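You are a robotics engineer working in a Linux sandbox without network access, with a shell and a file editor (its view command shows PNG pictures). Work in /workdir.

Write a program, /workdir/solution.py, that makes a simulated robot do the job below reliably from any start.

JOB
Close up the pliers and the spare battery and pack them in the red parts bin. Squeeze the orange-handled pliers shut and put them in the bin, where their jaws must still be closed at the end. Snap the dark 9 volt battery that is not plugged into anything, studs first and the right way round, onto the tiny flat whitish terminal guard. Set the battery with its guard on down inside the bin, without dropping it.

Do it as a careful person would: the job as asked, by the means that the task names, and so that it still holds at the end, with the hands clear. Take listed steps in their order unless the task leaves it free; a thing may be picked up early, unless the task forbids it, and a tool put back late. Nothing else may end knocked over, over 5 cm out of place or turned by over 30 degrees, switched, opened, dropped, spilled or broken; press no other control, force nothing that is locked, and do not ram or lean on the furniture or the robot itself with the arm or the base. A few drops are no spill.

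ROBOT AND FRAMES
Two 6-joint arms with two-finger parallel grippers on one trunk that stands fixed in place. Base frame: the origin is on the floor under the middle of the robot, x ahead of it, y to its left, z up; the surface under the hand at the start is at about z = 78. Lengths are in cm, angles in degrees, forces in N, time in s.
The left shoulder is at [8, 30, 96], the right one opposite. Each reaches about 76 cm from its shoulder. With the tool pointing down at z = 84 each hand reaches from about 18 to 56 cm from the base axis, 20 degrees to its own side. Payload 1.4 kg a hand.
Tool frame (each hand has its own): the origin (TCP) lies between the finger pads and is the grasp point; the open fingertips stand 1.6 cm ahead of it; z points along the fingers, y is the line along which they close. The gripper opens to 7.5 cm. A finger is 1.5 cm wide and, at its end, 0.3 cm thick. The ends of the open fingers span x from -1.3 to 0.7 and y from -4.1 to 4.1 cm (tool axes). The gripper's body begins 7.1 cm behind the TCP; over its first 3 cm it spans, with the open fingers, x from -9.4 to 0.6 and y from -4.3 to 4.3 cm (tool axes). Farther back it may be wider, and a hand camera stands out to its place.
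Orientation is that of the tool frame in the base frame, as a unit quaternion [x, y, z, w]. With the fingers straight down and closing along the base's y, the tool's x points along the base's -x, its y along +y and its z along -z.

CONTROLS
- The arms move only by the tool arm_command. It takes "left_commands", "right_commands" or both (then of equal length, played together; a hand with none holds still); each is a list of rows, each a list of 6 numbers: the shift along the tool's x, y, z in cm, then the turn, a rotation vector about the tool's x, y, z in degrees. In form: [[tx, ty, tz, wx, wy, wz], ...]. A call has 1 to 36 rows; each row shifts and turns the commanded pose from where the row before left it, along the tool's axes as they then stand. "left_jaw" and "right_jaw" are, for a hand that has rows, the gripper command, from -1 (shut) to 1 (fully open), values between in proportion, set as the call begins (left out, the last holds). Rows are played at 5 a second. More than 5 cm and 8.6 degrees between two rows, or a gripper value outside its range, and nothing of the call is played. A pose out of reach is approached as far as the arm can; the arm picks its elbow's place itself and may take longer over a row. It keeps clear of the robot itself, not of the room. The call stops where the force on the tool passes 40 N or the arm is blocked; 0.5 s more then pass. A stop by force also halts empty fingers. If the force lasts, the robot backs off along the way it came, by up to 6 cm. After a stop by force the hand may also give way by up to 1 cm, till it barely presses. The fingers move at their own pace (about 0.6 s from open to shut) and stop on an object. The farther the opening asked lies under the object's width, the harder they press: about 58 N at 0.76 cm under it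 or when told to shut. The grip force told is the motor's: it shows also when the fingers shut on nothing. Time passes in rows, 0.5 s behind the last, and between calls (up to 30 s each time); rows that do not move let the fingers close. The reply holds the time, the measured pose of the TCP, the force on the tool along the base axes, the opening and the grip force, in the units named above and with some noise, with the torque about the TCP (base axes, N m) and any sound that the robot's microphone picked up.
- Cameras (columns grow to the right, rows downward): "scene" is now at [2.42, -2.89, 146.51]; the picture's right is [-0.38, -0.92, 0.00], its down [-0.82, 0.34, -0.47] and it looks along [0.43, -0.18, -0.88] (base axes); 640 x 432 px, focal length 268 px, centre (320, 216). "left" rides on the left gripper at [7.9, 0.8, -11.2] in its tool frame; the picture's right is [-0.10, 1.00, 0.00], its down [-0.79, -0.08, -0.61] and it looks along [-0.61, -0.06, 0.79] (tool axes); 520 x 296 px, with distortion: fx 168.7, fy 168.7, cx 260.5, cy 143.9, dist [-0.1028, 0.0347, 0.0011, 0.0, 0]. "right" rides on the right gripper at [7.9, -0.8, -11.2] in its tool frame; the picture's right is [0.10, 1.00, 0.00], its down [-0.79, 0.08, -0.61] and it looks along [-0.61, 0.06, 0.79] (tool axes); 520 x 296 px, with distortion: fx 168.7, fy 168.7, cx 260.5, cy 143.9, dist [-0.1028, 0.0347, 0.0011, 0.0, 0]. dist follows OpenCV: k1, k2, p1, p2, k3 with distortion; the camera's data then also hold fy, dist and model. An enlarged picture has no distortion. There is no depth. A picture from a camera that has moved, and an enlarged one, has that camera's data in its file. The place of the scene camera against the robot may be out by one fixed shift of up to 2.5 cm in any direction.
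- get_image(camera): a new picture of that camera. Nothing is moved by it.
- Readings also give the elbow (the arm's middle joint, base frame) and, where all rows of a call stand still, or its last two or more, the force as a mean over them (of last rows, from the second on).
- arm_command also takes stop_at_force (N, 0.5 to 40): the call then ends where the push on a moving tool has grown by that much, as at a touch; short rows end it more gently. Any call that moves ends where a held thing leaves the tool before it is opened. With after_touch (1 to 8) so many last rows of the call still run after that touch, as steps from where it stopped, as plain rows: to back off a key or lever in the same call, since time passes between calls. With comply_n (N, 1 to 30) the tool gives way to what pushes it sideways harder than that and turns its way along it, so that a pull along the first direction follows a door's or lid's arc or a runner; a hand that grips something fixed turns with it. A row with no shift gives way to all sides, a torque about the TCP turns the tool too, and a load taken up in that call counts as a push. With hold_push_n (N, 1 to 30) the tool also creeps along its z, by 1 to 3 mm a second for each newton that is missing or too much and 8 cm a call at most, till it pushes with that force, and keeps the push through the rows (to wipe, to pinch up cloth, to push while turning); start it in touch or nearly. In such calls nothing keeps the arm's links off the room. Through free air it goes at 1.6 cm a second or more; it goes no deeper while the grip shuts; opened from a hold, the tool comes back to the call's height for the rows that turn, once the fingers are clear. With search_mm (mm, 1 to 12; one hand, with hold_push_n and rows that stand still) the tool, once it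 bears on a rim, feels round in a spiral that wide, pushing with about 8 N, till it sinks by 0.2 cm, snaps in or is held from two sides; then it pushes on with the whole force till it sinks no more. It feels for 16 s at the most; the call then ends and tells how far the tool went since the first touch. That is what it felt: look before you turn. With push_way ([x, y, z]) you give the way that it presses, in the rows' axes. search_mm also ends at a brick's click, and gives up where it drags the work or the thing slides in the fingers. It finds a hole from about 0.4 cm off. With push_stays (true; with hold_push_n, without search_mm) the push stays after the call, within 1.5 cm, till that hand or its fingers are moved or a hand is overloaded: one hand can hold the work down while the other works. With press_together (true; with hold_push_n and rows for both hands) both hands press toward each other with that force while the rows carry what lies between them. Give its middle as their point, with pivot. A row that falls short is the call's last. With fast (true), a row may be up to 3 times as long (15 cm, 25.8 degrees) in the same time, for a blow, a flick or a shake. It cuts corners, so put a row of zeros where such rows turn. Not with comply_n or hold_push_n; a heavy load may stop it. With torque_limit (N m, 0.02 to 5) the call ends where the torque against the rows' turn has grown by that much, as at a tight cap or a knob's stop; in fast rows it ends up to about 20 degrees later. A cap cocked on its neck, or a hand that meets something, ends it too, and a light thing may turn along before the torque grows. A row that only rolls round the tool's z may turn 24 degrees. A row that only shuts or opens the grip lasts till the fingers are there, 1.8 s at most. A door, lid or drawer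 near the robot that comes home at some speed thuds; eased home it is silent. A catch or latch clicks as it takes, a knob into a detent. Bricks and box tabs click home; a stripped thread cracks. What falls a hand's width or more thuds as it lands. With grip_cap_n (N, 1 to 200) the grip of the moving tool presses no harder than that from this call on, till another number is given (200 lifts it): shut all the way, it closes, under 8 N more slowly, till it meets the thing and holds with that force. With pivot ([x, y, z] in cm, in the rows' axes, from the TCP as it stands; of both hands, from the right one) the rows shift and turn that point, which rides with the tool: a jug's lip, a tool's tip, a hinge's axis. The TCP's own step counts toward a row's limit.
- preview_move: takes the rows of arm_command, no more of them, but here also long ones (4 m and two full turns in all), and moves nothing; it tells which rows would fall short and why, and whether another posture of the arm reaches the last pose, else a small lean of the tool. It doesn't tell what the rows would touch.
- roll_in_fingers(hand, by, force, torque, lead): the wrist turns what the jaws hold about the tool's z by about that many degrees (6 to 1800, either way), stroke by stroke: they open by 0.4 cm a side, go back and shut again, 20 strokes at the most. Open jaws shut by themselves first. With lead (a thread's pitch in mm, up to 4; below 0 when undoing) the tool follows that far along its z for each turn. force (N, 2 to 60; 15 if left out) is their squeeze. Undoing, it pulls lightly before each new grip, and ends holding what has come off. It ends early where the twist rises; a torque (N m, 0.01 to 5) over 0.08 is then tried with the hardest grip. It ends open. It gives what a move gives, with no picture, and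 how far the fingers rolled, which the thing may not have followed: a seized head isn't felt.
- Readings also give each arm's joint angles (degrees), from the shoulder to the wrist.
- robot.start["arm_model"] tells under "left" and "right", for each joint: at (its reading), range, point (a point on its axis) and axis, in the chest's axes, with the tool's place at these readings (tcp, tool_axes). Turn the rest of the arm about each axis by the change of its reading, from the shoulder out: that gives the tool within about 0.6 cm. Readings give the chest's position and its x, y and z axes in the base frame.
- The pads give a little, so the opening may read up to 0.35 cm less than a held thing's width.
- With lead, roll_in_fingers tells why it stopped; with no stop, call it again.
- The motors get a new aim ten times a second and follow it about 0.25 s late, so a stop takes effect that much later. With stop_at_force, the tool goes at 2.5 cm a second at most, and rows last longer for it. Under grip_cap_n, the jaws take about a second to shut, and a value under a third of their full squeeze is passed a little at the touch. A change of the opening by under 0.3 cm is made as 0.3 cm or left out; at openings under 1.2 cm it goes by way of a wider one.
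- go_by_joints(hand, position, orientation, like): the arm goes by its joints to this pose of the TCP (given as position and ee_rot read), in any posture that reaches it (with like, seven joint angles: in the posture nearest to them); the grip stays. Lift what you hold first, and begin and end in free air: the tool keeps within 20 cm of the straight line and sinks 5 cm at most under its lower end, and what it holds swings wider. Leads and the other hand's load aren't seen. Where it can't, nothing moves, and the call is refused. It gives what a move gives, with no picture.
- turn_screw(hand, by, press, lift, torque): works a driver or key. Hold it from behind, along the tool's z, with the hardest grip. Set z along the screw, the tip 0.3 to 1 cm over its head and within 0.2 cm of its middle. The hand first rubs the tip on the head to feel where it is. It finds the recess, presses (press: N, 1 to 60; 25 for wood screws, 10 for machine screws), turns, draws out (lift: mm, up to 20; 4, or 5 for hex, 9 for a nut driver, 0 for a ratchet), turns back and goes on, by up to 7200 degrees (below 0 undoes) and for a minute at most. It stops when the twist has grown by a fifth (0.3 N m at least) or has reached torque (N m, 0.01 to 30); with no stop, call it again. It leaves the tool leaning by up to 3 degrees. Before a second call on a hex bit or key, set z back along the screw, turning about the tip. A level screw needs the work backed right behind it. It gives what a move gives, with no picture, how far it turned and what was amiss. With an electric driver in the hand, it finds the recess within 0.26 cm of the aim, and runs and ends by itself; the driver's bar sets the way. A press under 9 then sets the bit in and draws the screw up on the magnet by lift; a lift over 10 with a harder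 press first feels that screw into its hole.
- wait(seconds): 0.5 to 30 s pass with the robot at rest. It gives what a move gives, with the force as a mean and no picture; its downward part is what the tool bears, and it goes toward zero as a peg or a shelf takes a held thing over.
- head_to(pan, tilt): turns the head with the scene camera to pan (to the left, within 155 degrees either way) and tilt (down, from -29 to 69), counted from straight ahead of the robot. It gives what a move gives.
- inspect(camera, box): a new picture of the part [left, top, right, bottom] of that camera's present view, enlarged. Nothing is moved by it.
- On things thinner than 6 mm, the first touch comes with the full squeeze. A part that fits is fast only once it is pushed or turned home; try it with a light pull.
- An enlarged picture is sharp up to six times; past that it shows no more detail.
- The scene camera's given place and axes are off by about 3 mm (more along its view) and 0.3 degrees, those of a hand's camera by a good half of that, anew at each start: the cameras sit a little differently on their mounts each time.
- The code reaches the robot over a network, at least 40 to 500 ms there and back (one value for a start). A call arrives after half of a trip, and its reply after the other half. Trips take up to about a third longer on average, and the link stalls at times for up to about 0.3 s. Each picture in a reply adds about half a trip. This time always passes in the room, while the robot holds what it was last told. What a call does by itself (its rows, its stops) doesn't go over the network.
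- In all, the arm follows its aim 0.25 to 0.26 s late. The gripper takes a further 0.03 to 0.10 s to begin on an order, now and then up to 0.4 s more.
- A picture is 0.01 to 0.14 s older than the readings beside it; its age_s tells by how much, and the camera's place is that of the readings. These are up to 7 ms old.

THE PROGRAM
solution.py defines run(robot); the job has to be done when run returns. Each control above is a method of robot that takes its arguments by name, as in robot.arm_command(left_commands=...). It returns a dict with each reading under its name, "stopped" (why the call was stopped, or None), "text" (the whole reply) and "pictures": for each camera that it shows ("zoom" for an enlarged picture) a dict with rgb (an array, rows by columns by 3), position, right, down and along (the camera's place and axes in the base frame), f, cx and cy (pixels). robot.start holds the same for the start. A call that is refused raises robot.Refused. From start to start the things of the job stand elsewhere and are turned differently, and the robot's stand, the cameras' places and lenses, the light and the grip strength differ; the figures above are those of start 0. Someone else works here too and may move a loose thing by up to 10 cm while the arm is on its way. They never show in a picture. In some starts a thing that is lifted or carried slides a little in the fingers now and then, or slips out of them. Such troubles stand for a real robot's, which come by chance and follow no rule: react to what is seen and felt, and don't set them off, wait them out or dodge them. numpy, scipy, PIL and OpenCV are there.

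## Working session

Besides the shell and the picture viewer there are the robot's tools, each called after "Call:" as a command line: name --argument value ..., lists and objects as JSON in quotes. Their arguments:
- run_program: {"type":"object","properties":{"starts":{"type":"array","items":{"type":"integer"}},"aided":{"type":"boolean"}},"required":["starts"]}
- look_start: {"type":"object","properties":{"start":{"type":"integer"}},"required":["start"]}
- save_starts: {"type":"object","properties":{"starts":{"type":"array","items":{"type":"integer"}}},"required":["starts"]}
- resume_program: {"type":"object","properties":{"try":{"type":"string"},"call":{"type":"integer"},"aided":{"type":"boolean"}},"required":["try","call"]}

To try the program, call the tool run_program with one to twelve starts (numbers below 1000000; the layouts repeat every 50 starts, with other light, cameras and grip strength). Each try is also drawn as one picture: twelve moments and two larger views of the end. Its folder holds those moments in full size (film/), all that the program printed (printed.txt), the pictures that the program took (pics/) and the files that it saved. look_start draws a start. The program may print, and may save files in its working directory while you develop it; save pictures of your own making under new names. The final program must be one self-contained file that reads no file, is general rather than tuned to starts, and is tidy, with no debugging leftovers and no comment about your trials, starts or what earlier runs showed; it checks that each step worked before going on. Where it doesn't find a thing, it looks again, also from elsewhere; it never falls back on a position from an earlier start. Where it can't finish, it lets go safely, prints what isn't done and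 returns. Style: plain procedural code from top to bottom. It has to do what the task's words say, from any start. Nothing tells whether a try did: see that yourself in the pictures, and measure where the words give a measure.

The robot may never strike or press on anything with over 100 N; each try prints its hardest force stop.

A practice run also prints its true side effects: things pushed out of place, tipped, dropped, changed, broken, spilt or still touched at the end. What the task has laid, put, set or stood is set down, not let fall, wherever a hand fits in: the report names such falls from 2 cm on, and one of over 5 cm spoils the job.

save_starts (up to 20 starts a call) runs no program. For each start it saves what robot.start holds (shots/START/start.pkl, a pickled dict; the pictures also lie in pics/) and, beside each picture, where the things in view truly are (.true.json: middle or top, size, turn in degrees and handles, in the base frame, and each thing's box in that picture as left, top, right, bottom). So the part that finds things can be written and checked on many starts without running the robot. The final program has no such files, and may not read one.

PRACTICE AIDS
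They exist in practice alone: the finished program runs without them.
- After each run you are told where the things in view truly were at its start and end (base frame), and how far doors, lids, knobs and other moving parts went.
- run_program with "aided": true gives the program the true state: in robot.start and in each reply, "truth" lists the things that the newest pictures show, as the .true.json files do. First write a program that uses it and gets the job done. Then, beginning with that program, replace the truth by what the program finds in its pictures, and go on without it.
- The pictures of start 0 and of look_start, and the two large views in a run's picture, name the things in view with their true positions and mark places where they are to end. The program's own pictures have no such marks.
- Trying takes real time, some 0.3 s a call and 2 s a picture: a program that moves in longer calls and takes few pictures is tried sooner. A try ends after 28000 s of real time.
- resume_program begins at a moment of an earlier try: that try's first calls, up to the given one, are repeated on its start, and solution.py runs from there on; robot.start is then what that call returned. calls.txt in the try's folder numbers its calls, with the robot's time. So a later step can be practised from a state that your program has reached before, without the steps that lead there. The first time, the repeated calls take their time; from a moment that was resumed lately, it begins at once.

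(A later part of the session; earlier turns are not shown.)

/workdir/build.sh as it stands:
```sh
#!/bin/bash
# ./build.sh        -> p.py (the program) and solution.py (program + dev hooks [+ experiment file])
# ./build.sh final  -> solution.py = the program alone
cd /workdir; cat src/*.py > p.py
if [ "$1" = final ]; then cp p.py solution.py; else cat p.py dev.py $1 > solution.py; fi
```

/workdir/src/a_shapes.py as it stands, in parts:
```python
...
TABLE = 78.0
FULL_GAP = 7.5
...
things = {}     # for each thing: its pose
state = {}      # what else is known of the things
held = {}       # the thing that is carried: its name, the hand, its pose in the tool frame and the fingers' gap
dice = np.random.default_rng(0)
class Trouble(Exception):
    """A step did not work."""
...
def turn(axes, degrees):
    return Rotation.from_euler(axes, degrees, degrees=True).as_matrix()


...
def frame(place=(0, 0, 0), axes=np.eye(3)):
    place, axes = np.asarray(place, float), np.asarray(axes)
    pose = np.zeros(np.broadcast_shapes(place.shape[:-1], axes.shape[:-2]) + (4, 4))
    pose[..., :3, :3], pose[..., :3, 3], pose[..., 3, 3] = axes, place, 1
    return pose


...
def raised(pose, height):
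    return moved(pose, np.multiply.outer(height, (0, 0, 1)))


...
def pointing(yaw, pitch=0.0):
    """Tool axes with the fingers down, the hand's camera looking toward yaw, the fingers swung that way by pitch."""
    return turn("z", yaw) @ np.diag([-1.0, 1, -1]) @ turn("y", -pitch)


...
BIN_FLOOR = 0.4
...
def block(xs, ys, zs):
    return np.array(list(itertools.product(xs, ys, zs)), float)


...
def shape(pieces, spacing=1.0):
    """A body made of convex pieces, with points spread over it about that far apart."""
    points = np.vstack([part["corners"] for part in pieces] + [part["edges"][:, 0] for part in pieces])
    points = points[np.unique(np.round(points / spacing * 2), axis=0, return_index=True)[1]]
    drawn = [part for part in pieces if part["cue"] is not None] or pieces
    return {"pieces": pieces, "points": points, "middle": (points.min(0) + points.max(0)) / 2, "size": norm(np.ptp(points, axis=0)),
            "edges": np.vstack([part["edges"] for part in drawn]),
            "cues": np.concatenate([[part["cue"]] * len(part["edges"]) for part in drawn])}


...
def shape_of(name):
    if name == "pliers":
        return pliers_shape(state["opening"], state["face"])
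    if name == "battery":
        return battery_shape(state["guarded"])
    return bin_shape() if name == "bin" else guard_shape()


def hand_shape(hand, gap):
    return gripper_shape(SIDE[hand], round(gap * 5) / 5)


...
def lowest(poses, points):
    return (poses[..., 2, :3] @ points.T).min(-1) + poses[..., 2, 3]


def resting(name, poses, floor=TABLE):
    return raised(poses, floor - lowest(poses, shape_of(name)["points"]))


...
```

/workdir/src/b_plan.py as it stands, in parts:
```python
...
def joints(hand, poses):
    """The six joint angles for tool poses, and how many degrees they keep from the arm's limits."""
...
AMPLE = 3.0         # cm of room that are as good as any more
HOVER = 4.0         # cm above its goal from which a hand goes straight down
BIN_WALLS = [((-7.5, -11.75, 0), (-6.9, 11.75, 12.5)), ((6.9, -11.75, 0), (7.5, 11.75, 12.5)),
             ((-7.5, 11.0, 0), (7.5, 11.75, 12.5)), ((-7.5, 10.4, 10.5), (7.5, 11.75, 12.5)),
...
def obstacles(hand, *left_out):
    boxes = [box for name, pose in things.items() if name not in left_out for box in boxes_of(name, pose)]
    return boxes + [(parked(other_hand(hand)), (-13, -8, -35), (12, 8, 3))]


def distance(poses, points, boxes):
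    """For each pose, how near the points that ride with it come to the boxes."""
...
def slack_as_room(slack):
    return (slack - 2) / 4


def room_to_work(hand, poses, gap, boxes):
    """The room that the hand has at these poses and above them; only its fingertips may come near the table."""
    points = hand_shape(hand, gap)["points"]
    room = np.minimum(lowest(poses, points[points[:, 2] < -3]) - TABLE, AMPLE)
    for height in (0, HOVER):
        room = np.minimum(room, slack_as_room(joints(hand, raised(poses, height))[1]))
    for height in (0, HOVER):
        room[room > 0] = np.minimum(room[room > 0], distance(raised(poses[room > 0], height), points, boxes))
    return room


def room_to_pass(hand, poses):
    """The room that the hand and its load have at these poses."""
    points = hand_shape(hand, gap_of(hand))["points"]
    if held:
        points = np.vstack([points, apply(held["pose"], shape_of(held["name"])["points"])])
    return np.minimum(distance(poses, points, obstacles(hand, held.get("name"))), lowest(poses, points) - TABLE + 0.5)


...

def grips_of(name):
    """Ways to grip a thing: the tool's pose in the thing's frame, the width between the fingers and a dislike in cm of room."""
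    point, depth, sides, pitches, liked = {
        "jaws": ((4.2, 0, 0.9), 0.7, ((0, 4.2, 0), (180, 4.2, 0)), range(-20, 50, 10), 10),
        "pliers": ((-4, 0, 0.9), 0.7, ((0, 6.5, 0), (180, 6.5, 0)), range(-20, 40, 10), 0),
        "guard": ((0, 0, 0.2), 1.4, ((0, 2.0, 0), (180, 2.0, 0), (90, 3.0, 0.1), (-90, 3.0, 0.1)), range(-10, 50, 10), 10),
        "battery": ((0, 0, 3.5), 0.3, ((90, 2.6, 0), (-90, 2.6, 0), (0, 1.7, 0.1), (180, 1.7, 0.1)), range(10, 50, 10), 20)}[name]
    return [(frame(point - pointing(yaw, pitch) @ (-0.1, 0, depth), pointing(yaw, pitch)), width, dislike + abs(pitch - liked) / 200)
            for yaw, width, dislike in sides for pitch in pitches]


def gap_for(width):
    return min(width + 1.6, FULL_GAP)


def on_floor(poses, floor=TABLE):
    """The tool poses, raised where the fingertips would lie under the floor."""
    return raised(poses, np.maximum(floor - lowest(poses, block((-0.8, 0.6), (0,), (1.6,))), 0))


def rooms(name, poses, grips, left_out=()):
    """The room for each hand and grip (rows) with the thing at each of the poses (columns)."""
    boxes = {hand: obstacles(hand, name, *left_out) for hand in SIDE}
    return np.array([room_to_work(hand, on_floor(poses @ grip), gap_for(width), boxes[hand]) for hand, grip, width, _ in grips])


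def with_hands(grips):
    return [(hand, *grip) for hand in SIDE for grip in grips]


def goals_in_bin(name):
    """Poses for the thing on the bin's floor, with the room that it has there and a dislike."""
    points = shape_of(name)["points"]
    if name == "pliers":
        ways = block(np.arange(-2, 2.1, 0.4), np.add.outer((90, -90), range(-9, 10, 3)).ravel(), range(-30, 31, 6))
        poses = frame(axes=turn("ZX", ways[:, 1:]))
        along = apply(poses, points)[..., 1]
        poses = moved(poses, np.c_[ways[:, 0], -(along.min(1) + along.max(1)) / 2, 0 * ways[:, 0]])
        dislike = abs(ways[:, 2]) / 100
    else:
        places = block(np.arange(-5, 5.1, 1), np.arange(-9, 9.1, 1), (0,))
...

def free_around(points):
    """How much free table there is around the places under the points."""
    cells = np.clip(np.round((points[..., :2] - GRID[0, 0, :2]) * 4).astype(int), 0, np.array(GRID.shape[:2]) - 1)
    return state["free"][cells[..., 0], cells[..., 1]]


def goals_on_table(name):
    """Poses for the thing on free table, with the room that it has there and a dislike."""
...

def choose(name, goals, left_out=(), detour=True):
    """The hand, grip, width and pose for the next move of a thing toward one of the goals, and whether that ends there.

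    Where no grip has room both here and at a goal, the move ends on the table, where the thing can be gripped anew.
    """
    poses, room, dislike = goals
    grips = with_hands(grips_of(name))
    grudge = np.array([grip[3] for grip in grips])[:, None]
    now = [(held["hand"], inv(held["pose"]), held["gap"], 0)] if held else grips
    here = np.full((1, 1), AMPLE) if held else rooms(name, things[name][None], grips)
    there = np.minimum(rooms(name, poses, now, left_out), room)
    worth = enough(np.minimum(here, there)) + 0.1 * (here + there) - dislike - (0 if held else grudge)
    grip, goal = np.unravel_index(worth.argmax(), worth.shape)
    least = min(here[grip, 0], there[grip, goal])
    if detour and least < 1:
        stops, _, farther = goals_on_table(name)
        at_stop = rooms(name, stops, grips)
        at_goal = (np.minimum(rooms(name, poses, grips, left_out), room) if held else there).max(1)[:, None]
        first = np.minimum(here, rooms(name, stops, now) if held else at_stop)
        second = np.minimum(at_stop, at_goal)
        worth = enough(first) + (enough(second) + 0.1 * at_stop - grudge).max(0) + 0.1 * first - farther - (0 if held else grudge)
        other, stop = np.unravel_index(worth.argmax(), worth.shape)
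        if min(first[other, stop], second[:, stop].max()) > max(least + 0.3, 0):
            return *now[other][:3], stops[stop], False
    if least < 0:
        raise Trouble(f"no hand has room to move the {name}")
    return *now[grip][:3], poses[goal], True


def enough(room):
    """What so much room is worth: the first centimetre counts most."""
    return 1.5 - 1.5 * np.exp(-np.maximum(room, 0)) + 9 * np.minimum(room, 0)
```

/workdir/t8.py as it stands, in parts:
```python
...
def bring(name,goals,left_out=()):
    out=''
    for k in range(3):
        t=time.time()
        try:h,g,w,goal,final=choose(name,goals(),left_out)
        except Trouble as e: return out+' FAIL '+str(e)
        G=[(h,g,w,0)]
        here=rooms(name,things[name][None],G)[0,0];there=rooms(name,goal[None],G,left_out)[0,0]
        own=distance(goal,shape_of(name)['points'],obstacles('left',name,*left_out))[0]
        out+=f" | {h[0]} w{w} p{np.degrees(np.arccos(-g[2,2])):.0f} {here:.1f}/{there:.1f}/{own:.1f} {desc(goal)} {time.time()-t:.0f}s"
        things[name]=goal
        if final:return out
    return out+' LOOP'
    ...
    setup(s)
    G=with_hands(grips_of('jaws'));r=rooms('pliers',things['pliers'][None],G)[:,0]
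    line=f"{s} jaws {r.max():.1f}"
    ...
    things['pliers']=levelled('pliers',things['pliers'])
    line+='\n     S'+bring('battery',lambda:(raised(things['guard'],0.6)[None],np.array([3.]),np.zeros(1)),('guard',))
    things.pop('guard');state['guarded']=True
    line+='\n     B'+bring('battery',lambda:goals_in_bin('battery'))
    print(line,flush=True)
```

```bash
cd /workdir && python3 - <<'EOF'
s=open('src/a_shapes.py').read()
s=s.replace('''    points = points[np.unique(np.round(points / spacing * 2), axis=0, return_index=True)[1]]
''','''    outermost = (points @ block(*[(-1, 0, 1)] * 3).T).argmax(0)
    points = points[np.union1d(outermost, np.unique(np.round(points / spacing * 2), axis=0, return_index=True)[1])]
''')
open('src/a_shapes.py','w').write(s)
s=open('src/b_plan.py').read()
a=s.index('def room_to_work');b=s.index('def room_to_pass')
s=s[:a]+'''def room_to_work(hand, poses, gap, boxes):
    """The room that the hand has at these poses and above them; only its fingertips may come near the table."""
    points = hand_shape(hand, gap)["points"]
    poses = np.concatenate([poses, raised(poses, HOVER / 2)])
    room = np.minimum(lowest(poses, points[points[:, 2] < -3]) - TABLE, slack_as_room(joints(hand, poses)[1]))
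    room[room > -2] = np.minimum(room[room > -2], distance(poses[room > -2], points, boxes))
    return np.minimum(room.reshape(2, -1).min(0), AMPLE)


'''+s[b:]
s=s.replace("return (slack - 2) / 4","return (slack - 1) / 4")
a=s.index('def grips_of');b=s.index('def free_around')
s=s[:a]+'''def grips_of(name):
    """Ways to grip a thing: the hand, the tool's pose in the thing's frame, the width between the fingers and a dislike."""
    if name == "jaws":
        holds = [((ahead, 0, 0.9), 0.8, yaw, 4.2, (4.2 - ahead) / 4) for ahead in (4.2, 3.2) for yaw in (0, 180)]
    elif name == "pliers":
        holds = [((-4, 0.1 * state["face"], 0.9), 0.9, yaw, 6.5, 0) for yaw in (0, 180)]
    elif name == "guard":
        holds = [((0, 0, 0.2), 1.4, yaw + skew, 2 + yaw % 180 / 90 + abs(skew) / 20, abs(skew) / 60)
                 for yaw in range(0, 360, 90) for skew in (-20, 0, 20)]
    else:
        holds = [((0, 0, 3.85), 0.85, yaw, 2.6 if yaw % 180 else 1.7, 0) for yaw in range(0, 360, 90)]
    return [(hand, frame(point - pointing(yaw, pitch) @ (-0.1, 0, depth), pointing(yaw, pitch)), width, dislike + abs(pitch - 15) / 200)
            for hand in SIDE for point, depth, yaw, width, dislike in holds for pitch in range(-20, 51, 10)]


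def present_grip():
    return [(held["hand"], inv(held["pose"]), held["gap"], 0)] if held else []


def on_floor(poses, floor=TABLE):
    """The tool poses, raised where the fingertips would lie under the floor."""
    return raised(poses, np.maximum(floor - lowest(poses, block((-0.8, 0.6), (0,), (1.6,))), 0))


def rooms(name, poses, grips, left_out=(), play=PLAY_TO_GRIP):
    """The room for each grip (rows) with the thing at each of the poses (columns), and the fingers open by so much more."""
    boxes = {hand: obstacles(hand, name, *left_out) for hand in {grip[0] for grip in grips}}
    return np.array([room_to_work(hand, on_floor(poses @ grip), min(width + play, FULL_GAP), boxes[hand])
                     for hand, grip, width, _ in grips])


def goals_in_bin(name):
    """For each grip the best pose that is found for the thing on the bin's floor, with its room there and a dislike."""
    body, boxes, goals = shape_of(name), obstacles("left", name), []
    spread, steepest = ((2, 0.1, 6, 15, 2), 33) if name == "pliers" else ((3, 5, 60, 6, 6), 13)
    for grip in grips_of(name) + present_grip():
        tries = dice.normal(size=(120, 5)) * spread + np.outer(dice.choice((-90, 90), 120), (0, 0, 1, 0, 0))
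        for shrink in np.geomspace(0.6, 0.1, 9):
            poses = frame(np.clip(tries[:, :3], (-5, -9, 0), (5, 9, 0)), turn("ZXY", tries[:, 2:])) @ frame(-body["middle"])
            poses = resting(name, things["bin"] @ poses, TABLE + BIN_FLOOR)
            tilt = norm(tries[:, 3:], axis=1)
            room, dislike = distance(poses, body["points"], boxes) + 0.3, 0.3 * (tilt / steepest) ** 2 + np.maximum(tilt - steepest, 0)
            worth = enough(np.minimum(rooms(name, poses, [grip], play=PLAY_TO_LEAVE)[0], room)) - dislike
            best = np.argsort(-worth)[:4]
            if worth[best[0]] < -60 * shrink:
                break
            tries = np.vstack([tries[best], np.repeat(tries[best], 12, axis=0) + dice.normal(size=(48, 5)) * spread * shrink])
        goals.append((poses[best[0]], room[best[0]], dislike[best[0]]))
    return [np.array(column) for column in zip(*goals)]


'''+s[b:]
s=s.replace('''BIN_WALLS =''','''PLAY_TO_GRIP, PLAY_TO_LEAVE = 1.6, 0.7      # cm by which the fingers stand wider than the thing
BIN_WALLS =''')
a=s.index('def choose');b=s.index('def enough')
s=s[:a]+'''def choose(name, goals, left_out=()):
    """The hand, grip, width and pose for the next move of a thing toward one of the goals, and whether that ends there.

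    Where no grip has room both here and at a goal, the move ends on the table, where the thing can be gripped anew.
    """
    poses, room, dislike = goals
    grips = grips_of(name)
    now = present_grip() or grips
    grudges, grudge_now = (np.array([grip[3:] for grip in some]) for some in (grips, now))
    here = np.full((1, 1), AMPLE) if held else rooms(name, things[name][None], grips)
    there = np.minimum(rooms(name, poses, now, left_out, PLAY_TO_LEAVE), room)
    worth = enough(here) + enough(there) - dislike - grudge_now
    grip, goal = np.unravel_index(worth.argmax(), worth.shape)
    best, least, move = worth[grip, goal], min(here[grip, 0], there[grip, goal]), (*now[grip][:3], poses[goal], True)
    if least < 1.5:
        stops, _, farther = goals_on_table(name)
        at_stop = rooms(name, stops, grips)
        at_goal = np.minimum(rooms(name, poses, grips, left_out, PLAY_TO_LEAVE), room) if held else there
        onward = (enough(at_stop) + (enough(at_goal) - dislike).max(1)[:, None] - grudges).max(0)
        worth = enough(here) + enough(rooms(name, stops, now) if held else at_stop) - grudge_now + onward - farther - 0.25
        grip, stop = np.unravel_index(worth.argmax(), worth.shape)
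        if worth[grip, stop] > best:
            best, move = worth[grip, stop], (*now[grip][:3], stops[stop], False)
    if best < enough(0) - 2:
        raise Trouble(f"no hand has room to move the {name}")
    return move


def enough(room):
    """What so much room is worth: the first centimetre counts most."""
    return -1.5 * np.exp(-np.maximum(room, 0)) + 9 * np.minimum(room, 0)
'''
open('src/b_plan.py','w').write(s)
t=open('t8.py').read()
t=t.replace("G=with_hands(grips_of('jaws'))","G=grips_of('jaws')").replace("there=rooms(name,goal[None],G,left_out)[0,0]","there=rooms(name,goal[None],G,left_out,0.7)[0,0]")
t=t.replace("    line+='\\n     S'","    line+='\\n     G %.1f snap %.1f'%(rooms('guard',things['guard'][None],grips_of('guard')).max(),rooms('battery',raised(things['guard'],0.6)[None],grips_of('battery'),('guard',),0).max())\n    line+=' S'")
open('t8.py','w').write(t)
EOF
./build.sh; export OMP_NUM_THREADS=1 OPENBLAS_NUM_THREADS=1; (python3 t8.py 0 20 > o1.txt 2>&1 &  python3 t8.py 20 40 > o2.txt 2>&1; wait); cat o1.txt o2.txt | sed 's/  */ /g'
```

```text
0 jaws 3.0 P | r w6.5 p20 3.0/0.8/0.4 [-1.4 4.6] y95 t8 1s
 G 3.0 snap 3.0 S | l w2.6 p10 3.0/3.0/6.0 [-15. 22.4] y137 t0 0s
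 B | l w1.7 p20 3.0/1.1/0.9 [2.1 6.8] y93 t11 4s
1 jaws 3.0 P | l w6.5 p20 3.0/0.8/0.5 [-2.2 4.6] y97 t13 1s
 G 3.0 snap 3.0 S | l w1.7 p20 2.3/2.4/6.0 [ 10.9 -20.1] y-74 t0 0s
 B | l w2.6 p50 3.0/1.3/1.0 [1.8 7.3] y-176 t6 4s
2 jaws 2.6 P | r w6.5 p20 3.0/0.8/0.4 [0.9 4.8] y91 t11 1s
 G 3.0 snap 3.0 S | l w1.7 p10 3.0/3.0/6.0 [-6.2 23.9] y-33 t0 0s
 B | l w2.6 p10 3.0/0.3/-0.0 [-2.7 5.7] y-92 t5 4s
3 jaws 3.0 P | r w6.5 p30 3.0/0.6/0.3 [2.5 4.7] y79 t11 1s
 G 1.4 snap 2.3 S | l w2.6 p20 3.0/3.0/6.0 [-7.5 21.9] y177 t0 1s | l w1.7 p50 3.0/2.3/2.1 [-10.9 5.4] y176 t0 0s
 B | r w1.7 p50 2.3/0.6/0.3 [-0.1 7.7] y-104 t7 3s
4 jaws 3.0 P | r w6.5 p20 3.0/0.6/0.3 [ 1.5 -4.8] y-91 t11 1s
 G 2.4 snap 3.0 S | l w1.7 p50 1.6/3.0/4.1 [-13. 11.6] y-14 t0 0s
 B | r w2.6 p10 0.9/1.4/1.1 [-2.4 -7.3] y-91 t3 3s
5 jaws 3.0 P | r w6.5 p20 3.0/0.6/0.2 [ 1.4 -4.7] y-97 t16 1s
 G 3.0 snap 3.0 S | l w2.6 p20 3.0/3.0/6.0 [-8.2 24.3] y172 t0 1s | l w1.7 p10 3.0/2.6/6.0 [-12.4 16.6] y38 t0 0s
 B | r w1.7 p30 2.5/0.7/0.3 [ 4.4 -7.4] y38 t13 3s
6 jaws 3.0 P | r w6.5 p10 3.0/0.7/0.4 [-0. -4.7] y-87 t2 1s
 G 3.0 snap 3.0 S | l w2.6 p10 3.0/3.0/6.0 [ 24.4 -18.3] y23 t0 0s
 B | r w2.6 p10 3.0/1.4/1.2 [ 3.9 -7.4] y-87 t5 4s
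7 jaws 3.0 P | r w6.5 p20 3.0/0.7/0.4 [ 0.5 -4.7] y-88 t3 1s
 G 3.0 snap 3.0 S | l w2.6 p10 3.0/2.7/5.7 [-11. 17.8] y-63 t0 0s
 B | l w2.6 p10 2.6/3.0/6.0 [-16. 13.] y150 t0 4s | r w2.6 p10 3.0/1.6/1.4 [-3.7 -7.2] y90 t4 3s
8 jaws 3.0 P | r w6.5 p30 3.0/0.7/0.4 [-0.3 4.7] y93 t2 1s
 G 3.0 snap 3.0 S | l w1.7 p20 3.0/3.0/6.0 [-18.2 8.5] y-48 t0 0s
 B | r w2.6 p40 3.0/1.1/1.0 [4.1 6. ] y-15 t11 4s
9 jaws 1.4 P | r w6.5 p10 3.0/0.8/0.4 [ 1.1 -4.5] y-87 t12 1s
 G 3.0 snap 3.0 S | l w1.7 p20 3.0/2.9/6.0 [-16.8 14.2] y-5 t0 0s
 B | r w2.6 p10 3.0/1.5/1.3 [-2.9 -7.8] y-90 t8 4s
10 jaws 3.0 P | r w6.5 p30 3.0/0.6/0.3 [ 0.6 -4.7] y-96 t9 1s
 G 3.0 snap 3.0 S | l w2.6 p20 3.0/3.0/6.0 [-9. 22.] y180 t0 1s | l w1.7 p10 3.0/3.0/6.0 [-18.5 21.8] y60 t0 0s
 B | r w1.7 p40 3.0/1.0/0.8 [ 4.1 -7.2] y64 t9 4s
11 jaws 3.0 P | r w6.5 p20 2.8/0.5/0.3 [3.5 4.4] y82 t26 1s
 G 3.0 snap 3.0 S | l w2.6 p30 3.0/3.0/6.0 [-11. 22.] y180 t0 1s | l w1.7 p30 3.0/2.9/6.0 [-4.9 19.5] y157 t0 0s
 B | l w1.7 p30 2.8/3.0/6.0 [-17. 16.] y90 t0 3s | l w1.7 p10 3.0/3.0/6.0 [-17. 16.] y-150 t0 3s | r w1.7 p40 3.0/-0.1/0.0 [-5.3 -9.2] y180 t10 3s
12 jaws 3.0 P | r w6.5 p20 3.0/0.8/0.4 [-1.7 4.5] y96 t10 1s
 G 3.0 snap 3.0 S | l w1.7 p10 3.0/3.0/6.0 [ 17.2 -16. ] y42 t0 0s
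 B | r w2.6 p0 3.0/1.6/1.6 [4.2 4.4] y-89 t1 3s
13 jaws 2.9 P | r w6.5 p10 3.0/0.7/0.4 [ 0.5 -4.6] y-88 t4 1s
 G 3.0 snap 3.0 S | l w1.7 p10 3.0/3.0/6.0 [-12.5 19.8] y4 t0 0s
 B | r w1.7 p20 3.0/1.4/1.2 [-3.7 -7.3] y2 t10 4s
14 jaws 3.0 P | r w6.5 p0 3.0/0.7/0.4 [ 2. -4.7] y-88 t17 1s
 G 3.0 snap 3.0 S | l w2.6 p20 3.0/3.0/6.0 [-9. 22.] y180 t0 1s | l w1.7 p10 3.0/3.0/6.0 [-21.5 23.9] y139 t0 0s
 B | r w2.6 p30 3.0/1.2/0.8 [-1.5 -7.2] y91 t7 3s
15 jaws 3.0 P | r w6.5 p20 3.0/0.8/0.4 [-0.9 -4.6] y-85 t8 1s
 G 2.7 snap 3.0 S | l w1.7 p10 3.0/2.7/6.0 [-5.5 19.1] y9 t0 0s
 B | l w2.6 p50 3.0/1.5/1.2 [ 3.9 -6.5] y30 t9 4s
16 jaws 1.4 P | r w6.5 p20 3.0/0.8/0.4 [-0. 4.6] y93 t2 1s
 G 3.0 snap 3.0 S | l w1.7 p30 3.0/3.0/6.0 [-16. 16.9] y1 t0 0s
 B | r w2.6 p50 3.0/1.2/0.9 [4.2 5.8] y-29 t8 4s
17 jaws 3.0 P | r w6.5 p20 3.0/0.7/0.4 [ 0.4 -4.7] y-88 t3 1s
 G 3.0 snap 3.0 S | l w1.7 p10 3.0/2.0/6.0 [-16.9 10.5] y115 t0 0s
 B | r w1.7 p10 3.0/1.4/1.3 [-3.9 -7.1] y3 t5 4s
18 jaws 3.0 P | r w6.5 p20 3.0/0.8/0.4 [ 0.1 -4.7] y-88 t2 1s
 G 3.0 snap 3.0 S | l w2.6 p20 3.0/2.9/6.0 [-16.3 16.6] y-139 t0 0s
 B | r w1.7 p30 3.0/1.1/0.8 [-3.4 -6.7] y-78 t8 4s
19 jaws 3.0 P | r w6.5 p10 2.8/0.8/0.3 [ 1.4 -4.7] y-90 t10 1s
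 G 3.0 snap 3.0 S | l w1.7 p10 3.0/3.0/6.0 [-19.4 22.8] y-25 t0 0s
 B | r w2.6 p20 3.0/1.1/0.8 [-2.2 -7.2] y-85 t5 4s
20 jaws 3.0 P | r w6.5 p10 3.0/0.8/0.4 [-1.2 4.7] y93 t9 1s
 G 3.0 snap 3.0 S | l w2.6 p10 3.0/3.0/6.0 [ 16.4 -18.7] y0 t0 0s
 B | r w2.6 p10 2.5/1.4/1.1 [4.2 1.9] y-89 t6 4s
21 jaws 3.0 P | r w6.5 p20 3.0/0.8/0.4 [ 0.1 -4.7] y-88 t2 1s
 G 3.0 snap 3.0 S | l w1.7 p10 3.0/3.0/6.0 [-8.7 23.8] y8 t0 0s
 B | l w1.7 p50 3.0/1.3/0.9 [ 4.2 -6.7] y-66 t8 4s
22 jaws 3.0 P | r w6.5 p20 3.0/0.7/0.4 [ 0.5 -4.7] y-88 t3 1s
 G 2.2 snap 2.9 S | l w1.7 p20 3.0/2.1/3.1 [-12. 11.3] y51 t0 0s
 B | r w2.6 p10 1.1/1.5/1.1 [-3.4 -6.9] y-91 t3 4s
23 jaws 3.0 P | r w6.5 p30 3.0/0.7/0.4 [3.5 4.7] y77 t16 1s
 G 1.4 snap 0.7 S | l w2.6 p50 3.0/0.5/1.6 [-10.5 10.2] y-129 t0 1s
 B | l w1.7 p20 0.6/3.0/6.0 [-15. 14.] y60 t0 3s | r w1.7 p50 3.0/1.0/0.8 [0.5 8. ] y72 t8 3s
24 jaws 3.0 P | r w6.5 p20 3.0/0.6/0.3 [ 0.7 -4.8] y-97 t9 1s
 G 2.3 snap 3.0 S | l w2.6 p30 2.8/3.0/6.0 [-3.7 21.4] y-151 t0 0s
 B | r w1.7 p50 2.3/1.0/0.5 [ 4.1 -6.9] y-145 t7 3s
25 jaws 3.0 P | l w6.5 p40 3.0/0.8/0.5 [-2.4 4.5] y100 t9 1s
 G 3.0 snap 3.0 S | l w2.6 p20 3.0/3.0/6.0 [ 14.9 -17.1] y157 t0 1s | l w2.6 p10 3.0/3.0/6.0 [ 21.5 -14. ] y-162 t0 0s
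 B | r w2.6 p30 2.8/0.8/0.4 [1. 6.4] y86 t6 4s
26 jaws 3.0 P | r w6.5 p40 3.0/0.6/0.3 [2.4 4.7] y79 t8 1s
 G 3.0 snap 3.0 S | l w2.6 p20 3.0/3.0/6.0 [-12. 20.] y-60 t0 1s | l w1.7 p20 2.9/3.0/6.0 [-17.2 15.2] y42 t0 0s
 B | r w1.7 p40 3.0/0.8/0.3 [ 4.8 -7. ] y59 t10 3s
27 jaws 3.0 P | r w6.5 p10 3.0/0.7/0.4 [1.6 4.7] y95 t17 1s
 G 3.0 snap 3.0 S | l w1.7 p10 3.0/3.0/6.0 [-9.3 22.3] y36 t0 0s
 B | l w1.7 p20 3.0/0.7/0.6 [-2.3 6.2] y5 t5 4s
28 jaws 3.0 P | r w6.5 p10 3.0/0.4/0.1 [-2.4 -4.8] y-79 t28 1s
 G 3.0 snap 3.0 S | l w2.6 p30 3.0/3.0/6.0 [ 10. -19.1] y35 t0 0s
 B | l w1.7 p30 3.0/0.3/0.5 [ 2.2 -9. ] y8 t4 4s
29 jaws 3.0 P | r w6.5 p40 3.0/0.7/0.3 [ 0.9 -4.8] y-99 t10 1s
 G 1.4 snap 3.0 S | l w2.6 p20 3.0/3.0/6.0 [-7.1 23.9] y-100 t0 1s | l w1.7 p50 3.0/2.9/3.5 [-2.4 16.8] y-64 t0 0s
 B | l w1.7 p50 2.8/3.0/6.0 [-19.6 4.8] y20 t0 4s | r w1.7 p30 3.0/1.1/0.8 [ 4.3 -7.4] y62 t13 4s
30 jaws 3.0 P | r w6.5 p20 3.0/0.7/0.3 [2.5 4.6] y84 t14 1s
 G 3.0 snap 3.0 S | l w1.7 p50 1.6/2.0/6.0 [-22.6 23.9] y56 t0 0s
 B | r w1.7 p50 3.0/1.1/1.0 [-1. 8.1] y84 t3 3s
31 jaws 3.0 P | l w6.5 p10 3.0/0.7/0.4 [1.2 4.7] y91 t10 1s
 G 3.0 snap 3.0 S | l w1.7 p0 2.0/3.0/6.0 [-15.8 -1.3] y90 t0 1s | l w1.7 p40 3.0/3.0/5.8 [-14.8 4.8] y-157 t0 0s
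 B | l w2.6 p20 1.0/1.4/1.1 [-2.8 6.7] y-89 t13 4s
32 jaws 3.0 P | r w6.5 p20 2.7/0.8/0.5 [-1.3 -4.6] y-84 t12 1s
 G 2.8 snap 3.0 S | l w1.7 p40 3.0/2.8/4.0 [-10.2 16.5] y-77 t0 0s
 B | l w1.7 p50 3.0/1.7/1.4 [ 3.6 -7.7] y-64 t6 3s
33 jaws 3.0 P | r w6.5 p30 3.0/0.6/0.3 [2.2 4.7] y81 t9 1s
 G 3.0 snap 3.0 S | l w2.6 p20 3.0/3.0/6.0 [-4. 21.1] y-47 t0 0s
 B | l w2.6 p20 3.0/3.0/6.0 [-5.8 21.3] y-96 t0 3s | l w2.6 p20 3.0/3.0/6.0 [-8.8 21.6] y-156 t0 3s | r w1.7 p50 3.0/0.8/0.5 [-0.6 8.8] y-94 t3 3s
34 jaws 3.0 P | r w6.5 p10 3.0/0.7/0.4 [ 0.4 -4.8] y-87 t4 1s
 G 3.0 snap 3.0 S | l w2.6 p40 3.0/3.0/5.0 [ 9.2 -17.6] y3 t0 0s
 B | r w2.6 p0 3.0/1.2/0.8 [ 5.1 -7.1] y-91 t2 4s
35 jaws 3.0 P | r w6.5 p30 3.0/0.9/0.4 [-0. -4.6] y-89 t5 1s
 G 2.3 snap 3.0 S | l w2.6 p40 3.0/2.8/4.9 [-6.6 17.9] y-157 t0 0s
 B | l w2.6 p40 2.9/3.0/6.0 [-16. 8.] y180 t0 4s | r w1.7 p40 3.0/1.1/0.8 [ 3.9 -6.7] y-115 t9 4s
36 jaws 1.8 P | r w6.5 p20 3.0/0.8/0.3 [1.4 4.8] y86 t8 1s
 G 2.5 snap 3.0 S | l w1.7 p10 3.0/2.9/4.3 [-13.3 9.3] y-134 t0 0s
 B | r w1.7 p50 2.8/0.3/0.1 [-2.6 6.1] y-87 t2 4s
37 jaws 3.0 P | r w6.5 p10 3.0/0.4/0.3 [-3.2 -4.7] y-94 t24 1s
 G 3.0 snap 3.0 S | l w2.6 p30 3.0/3.0/6.0 [ 14.7 -25. ] y4 t0 1s | l w1.7 p30 3.0/3.0/6.0 [ 7.3 -19.7] y-32 t0 0s
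 B | l w1.7 p30 3.0/3.0/6.0 [ 11.3 -19.3] y34 t0 3s | r w1.7 p40 1.7/0.5/-0.0 [ 0.1 -5.7] y1 t13 3s
38 jaws 1.8 P | r w6.5 p20 3.0/0.8/0.4 [-0. 4.7] y93 t6 1s
 G 2.2 snap 3.0 S | l w1.7 p10 3.0/3.0/6.0 [-7. 22.] y0 t0 1s | l w2.6 p40 3.0/2.7/4.3 [-12.7 11.2] y91 t0 0s
 B | r w2.6 p40 2.7/1.1/0.9 [4.2 5.8] y160 t11 4s
39 jaws 3.0 P | r w6.5 p20 3.0/0.7/0.3 [ 1. -4.8] y-91 t8 1s
 G 1.4 snap 1.4 S | l w1.7 p50 3.0/0.9/1.4 [-8.9 14.1] y-6 t0 1s
 B | l w2.6 p10 1.3/3.0/6.0 [-16. 14.] y150 t0 4s | r w2.6 p20 3.0/1.3/1.0 [-2.8 -6.8] y94 t7 4s
```

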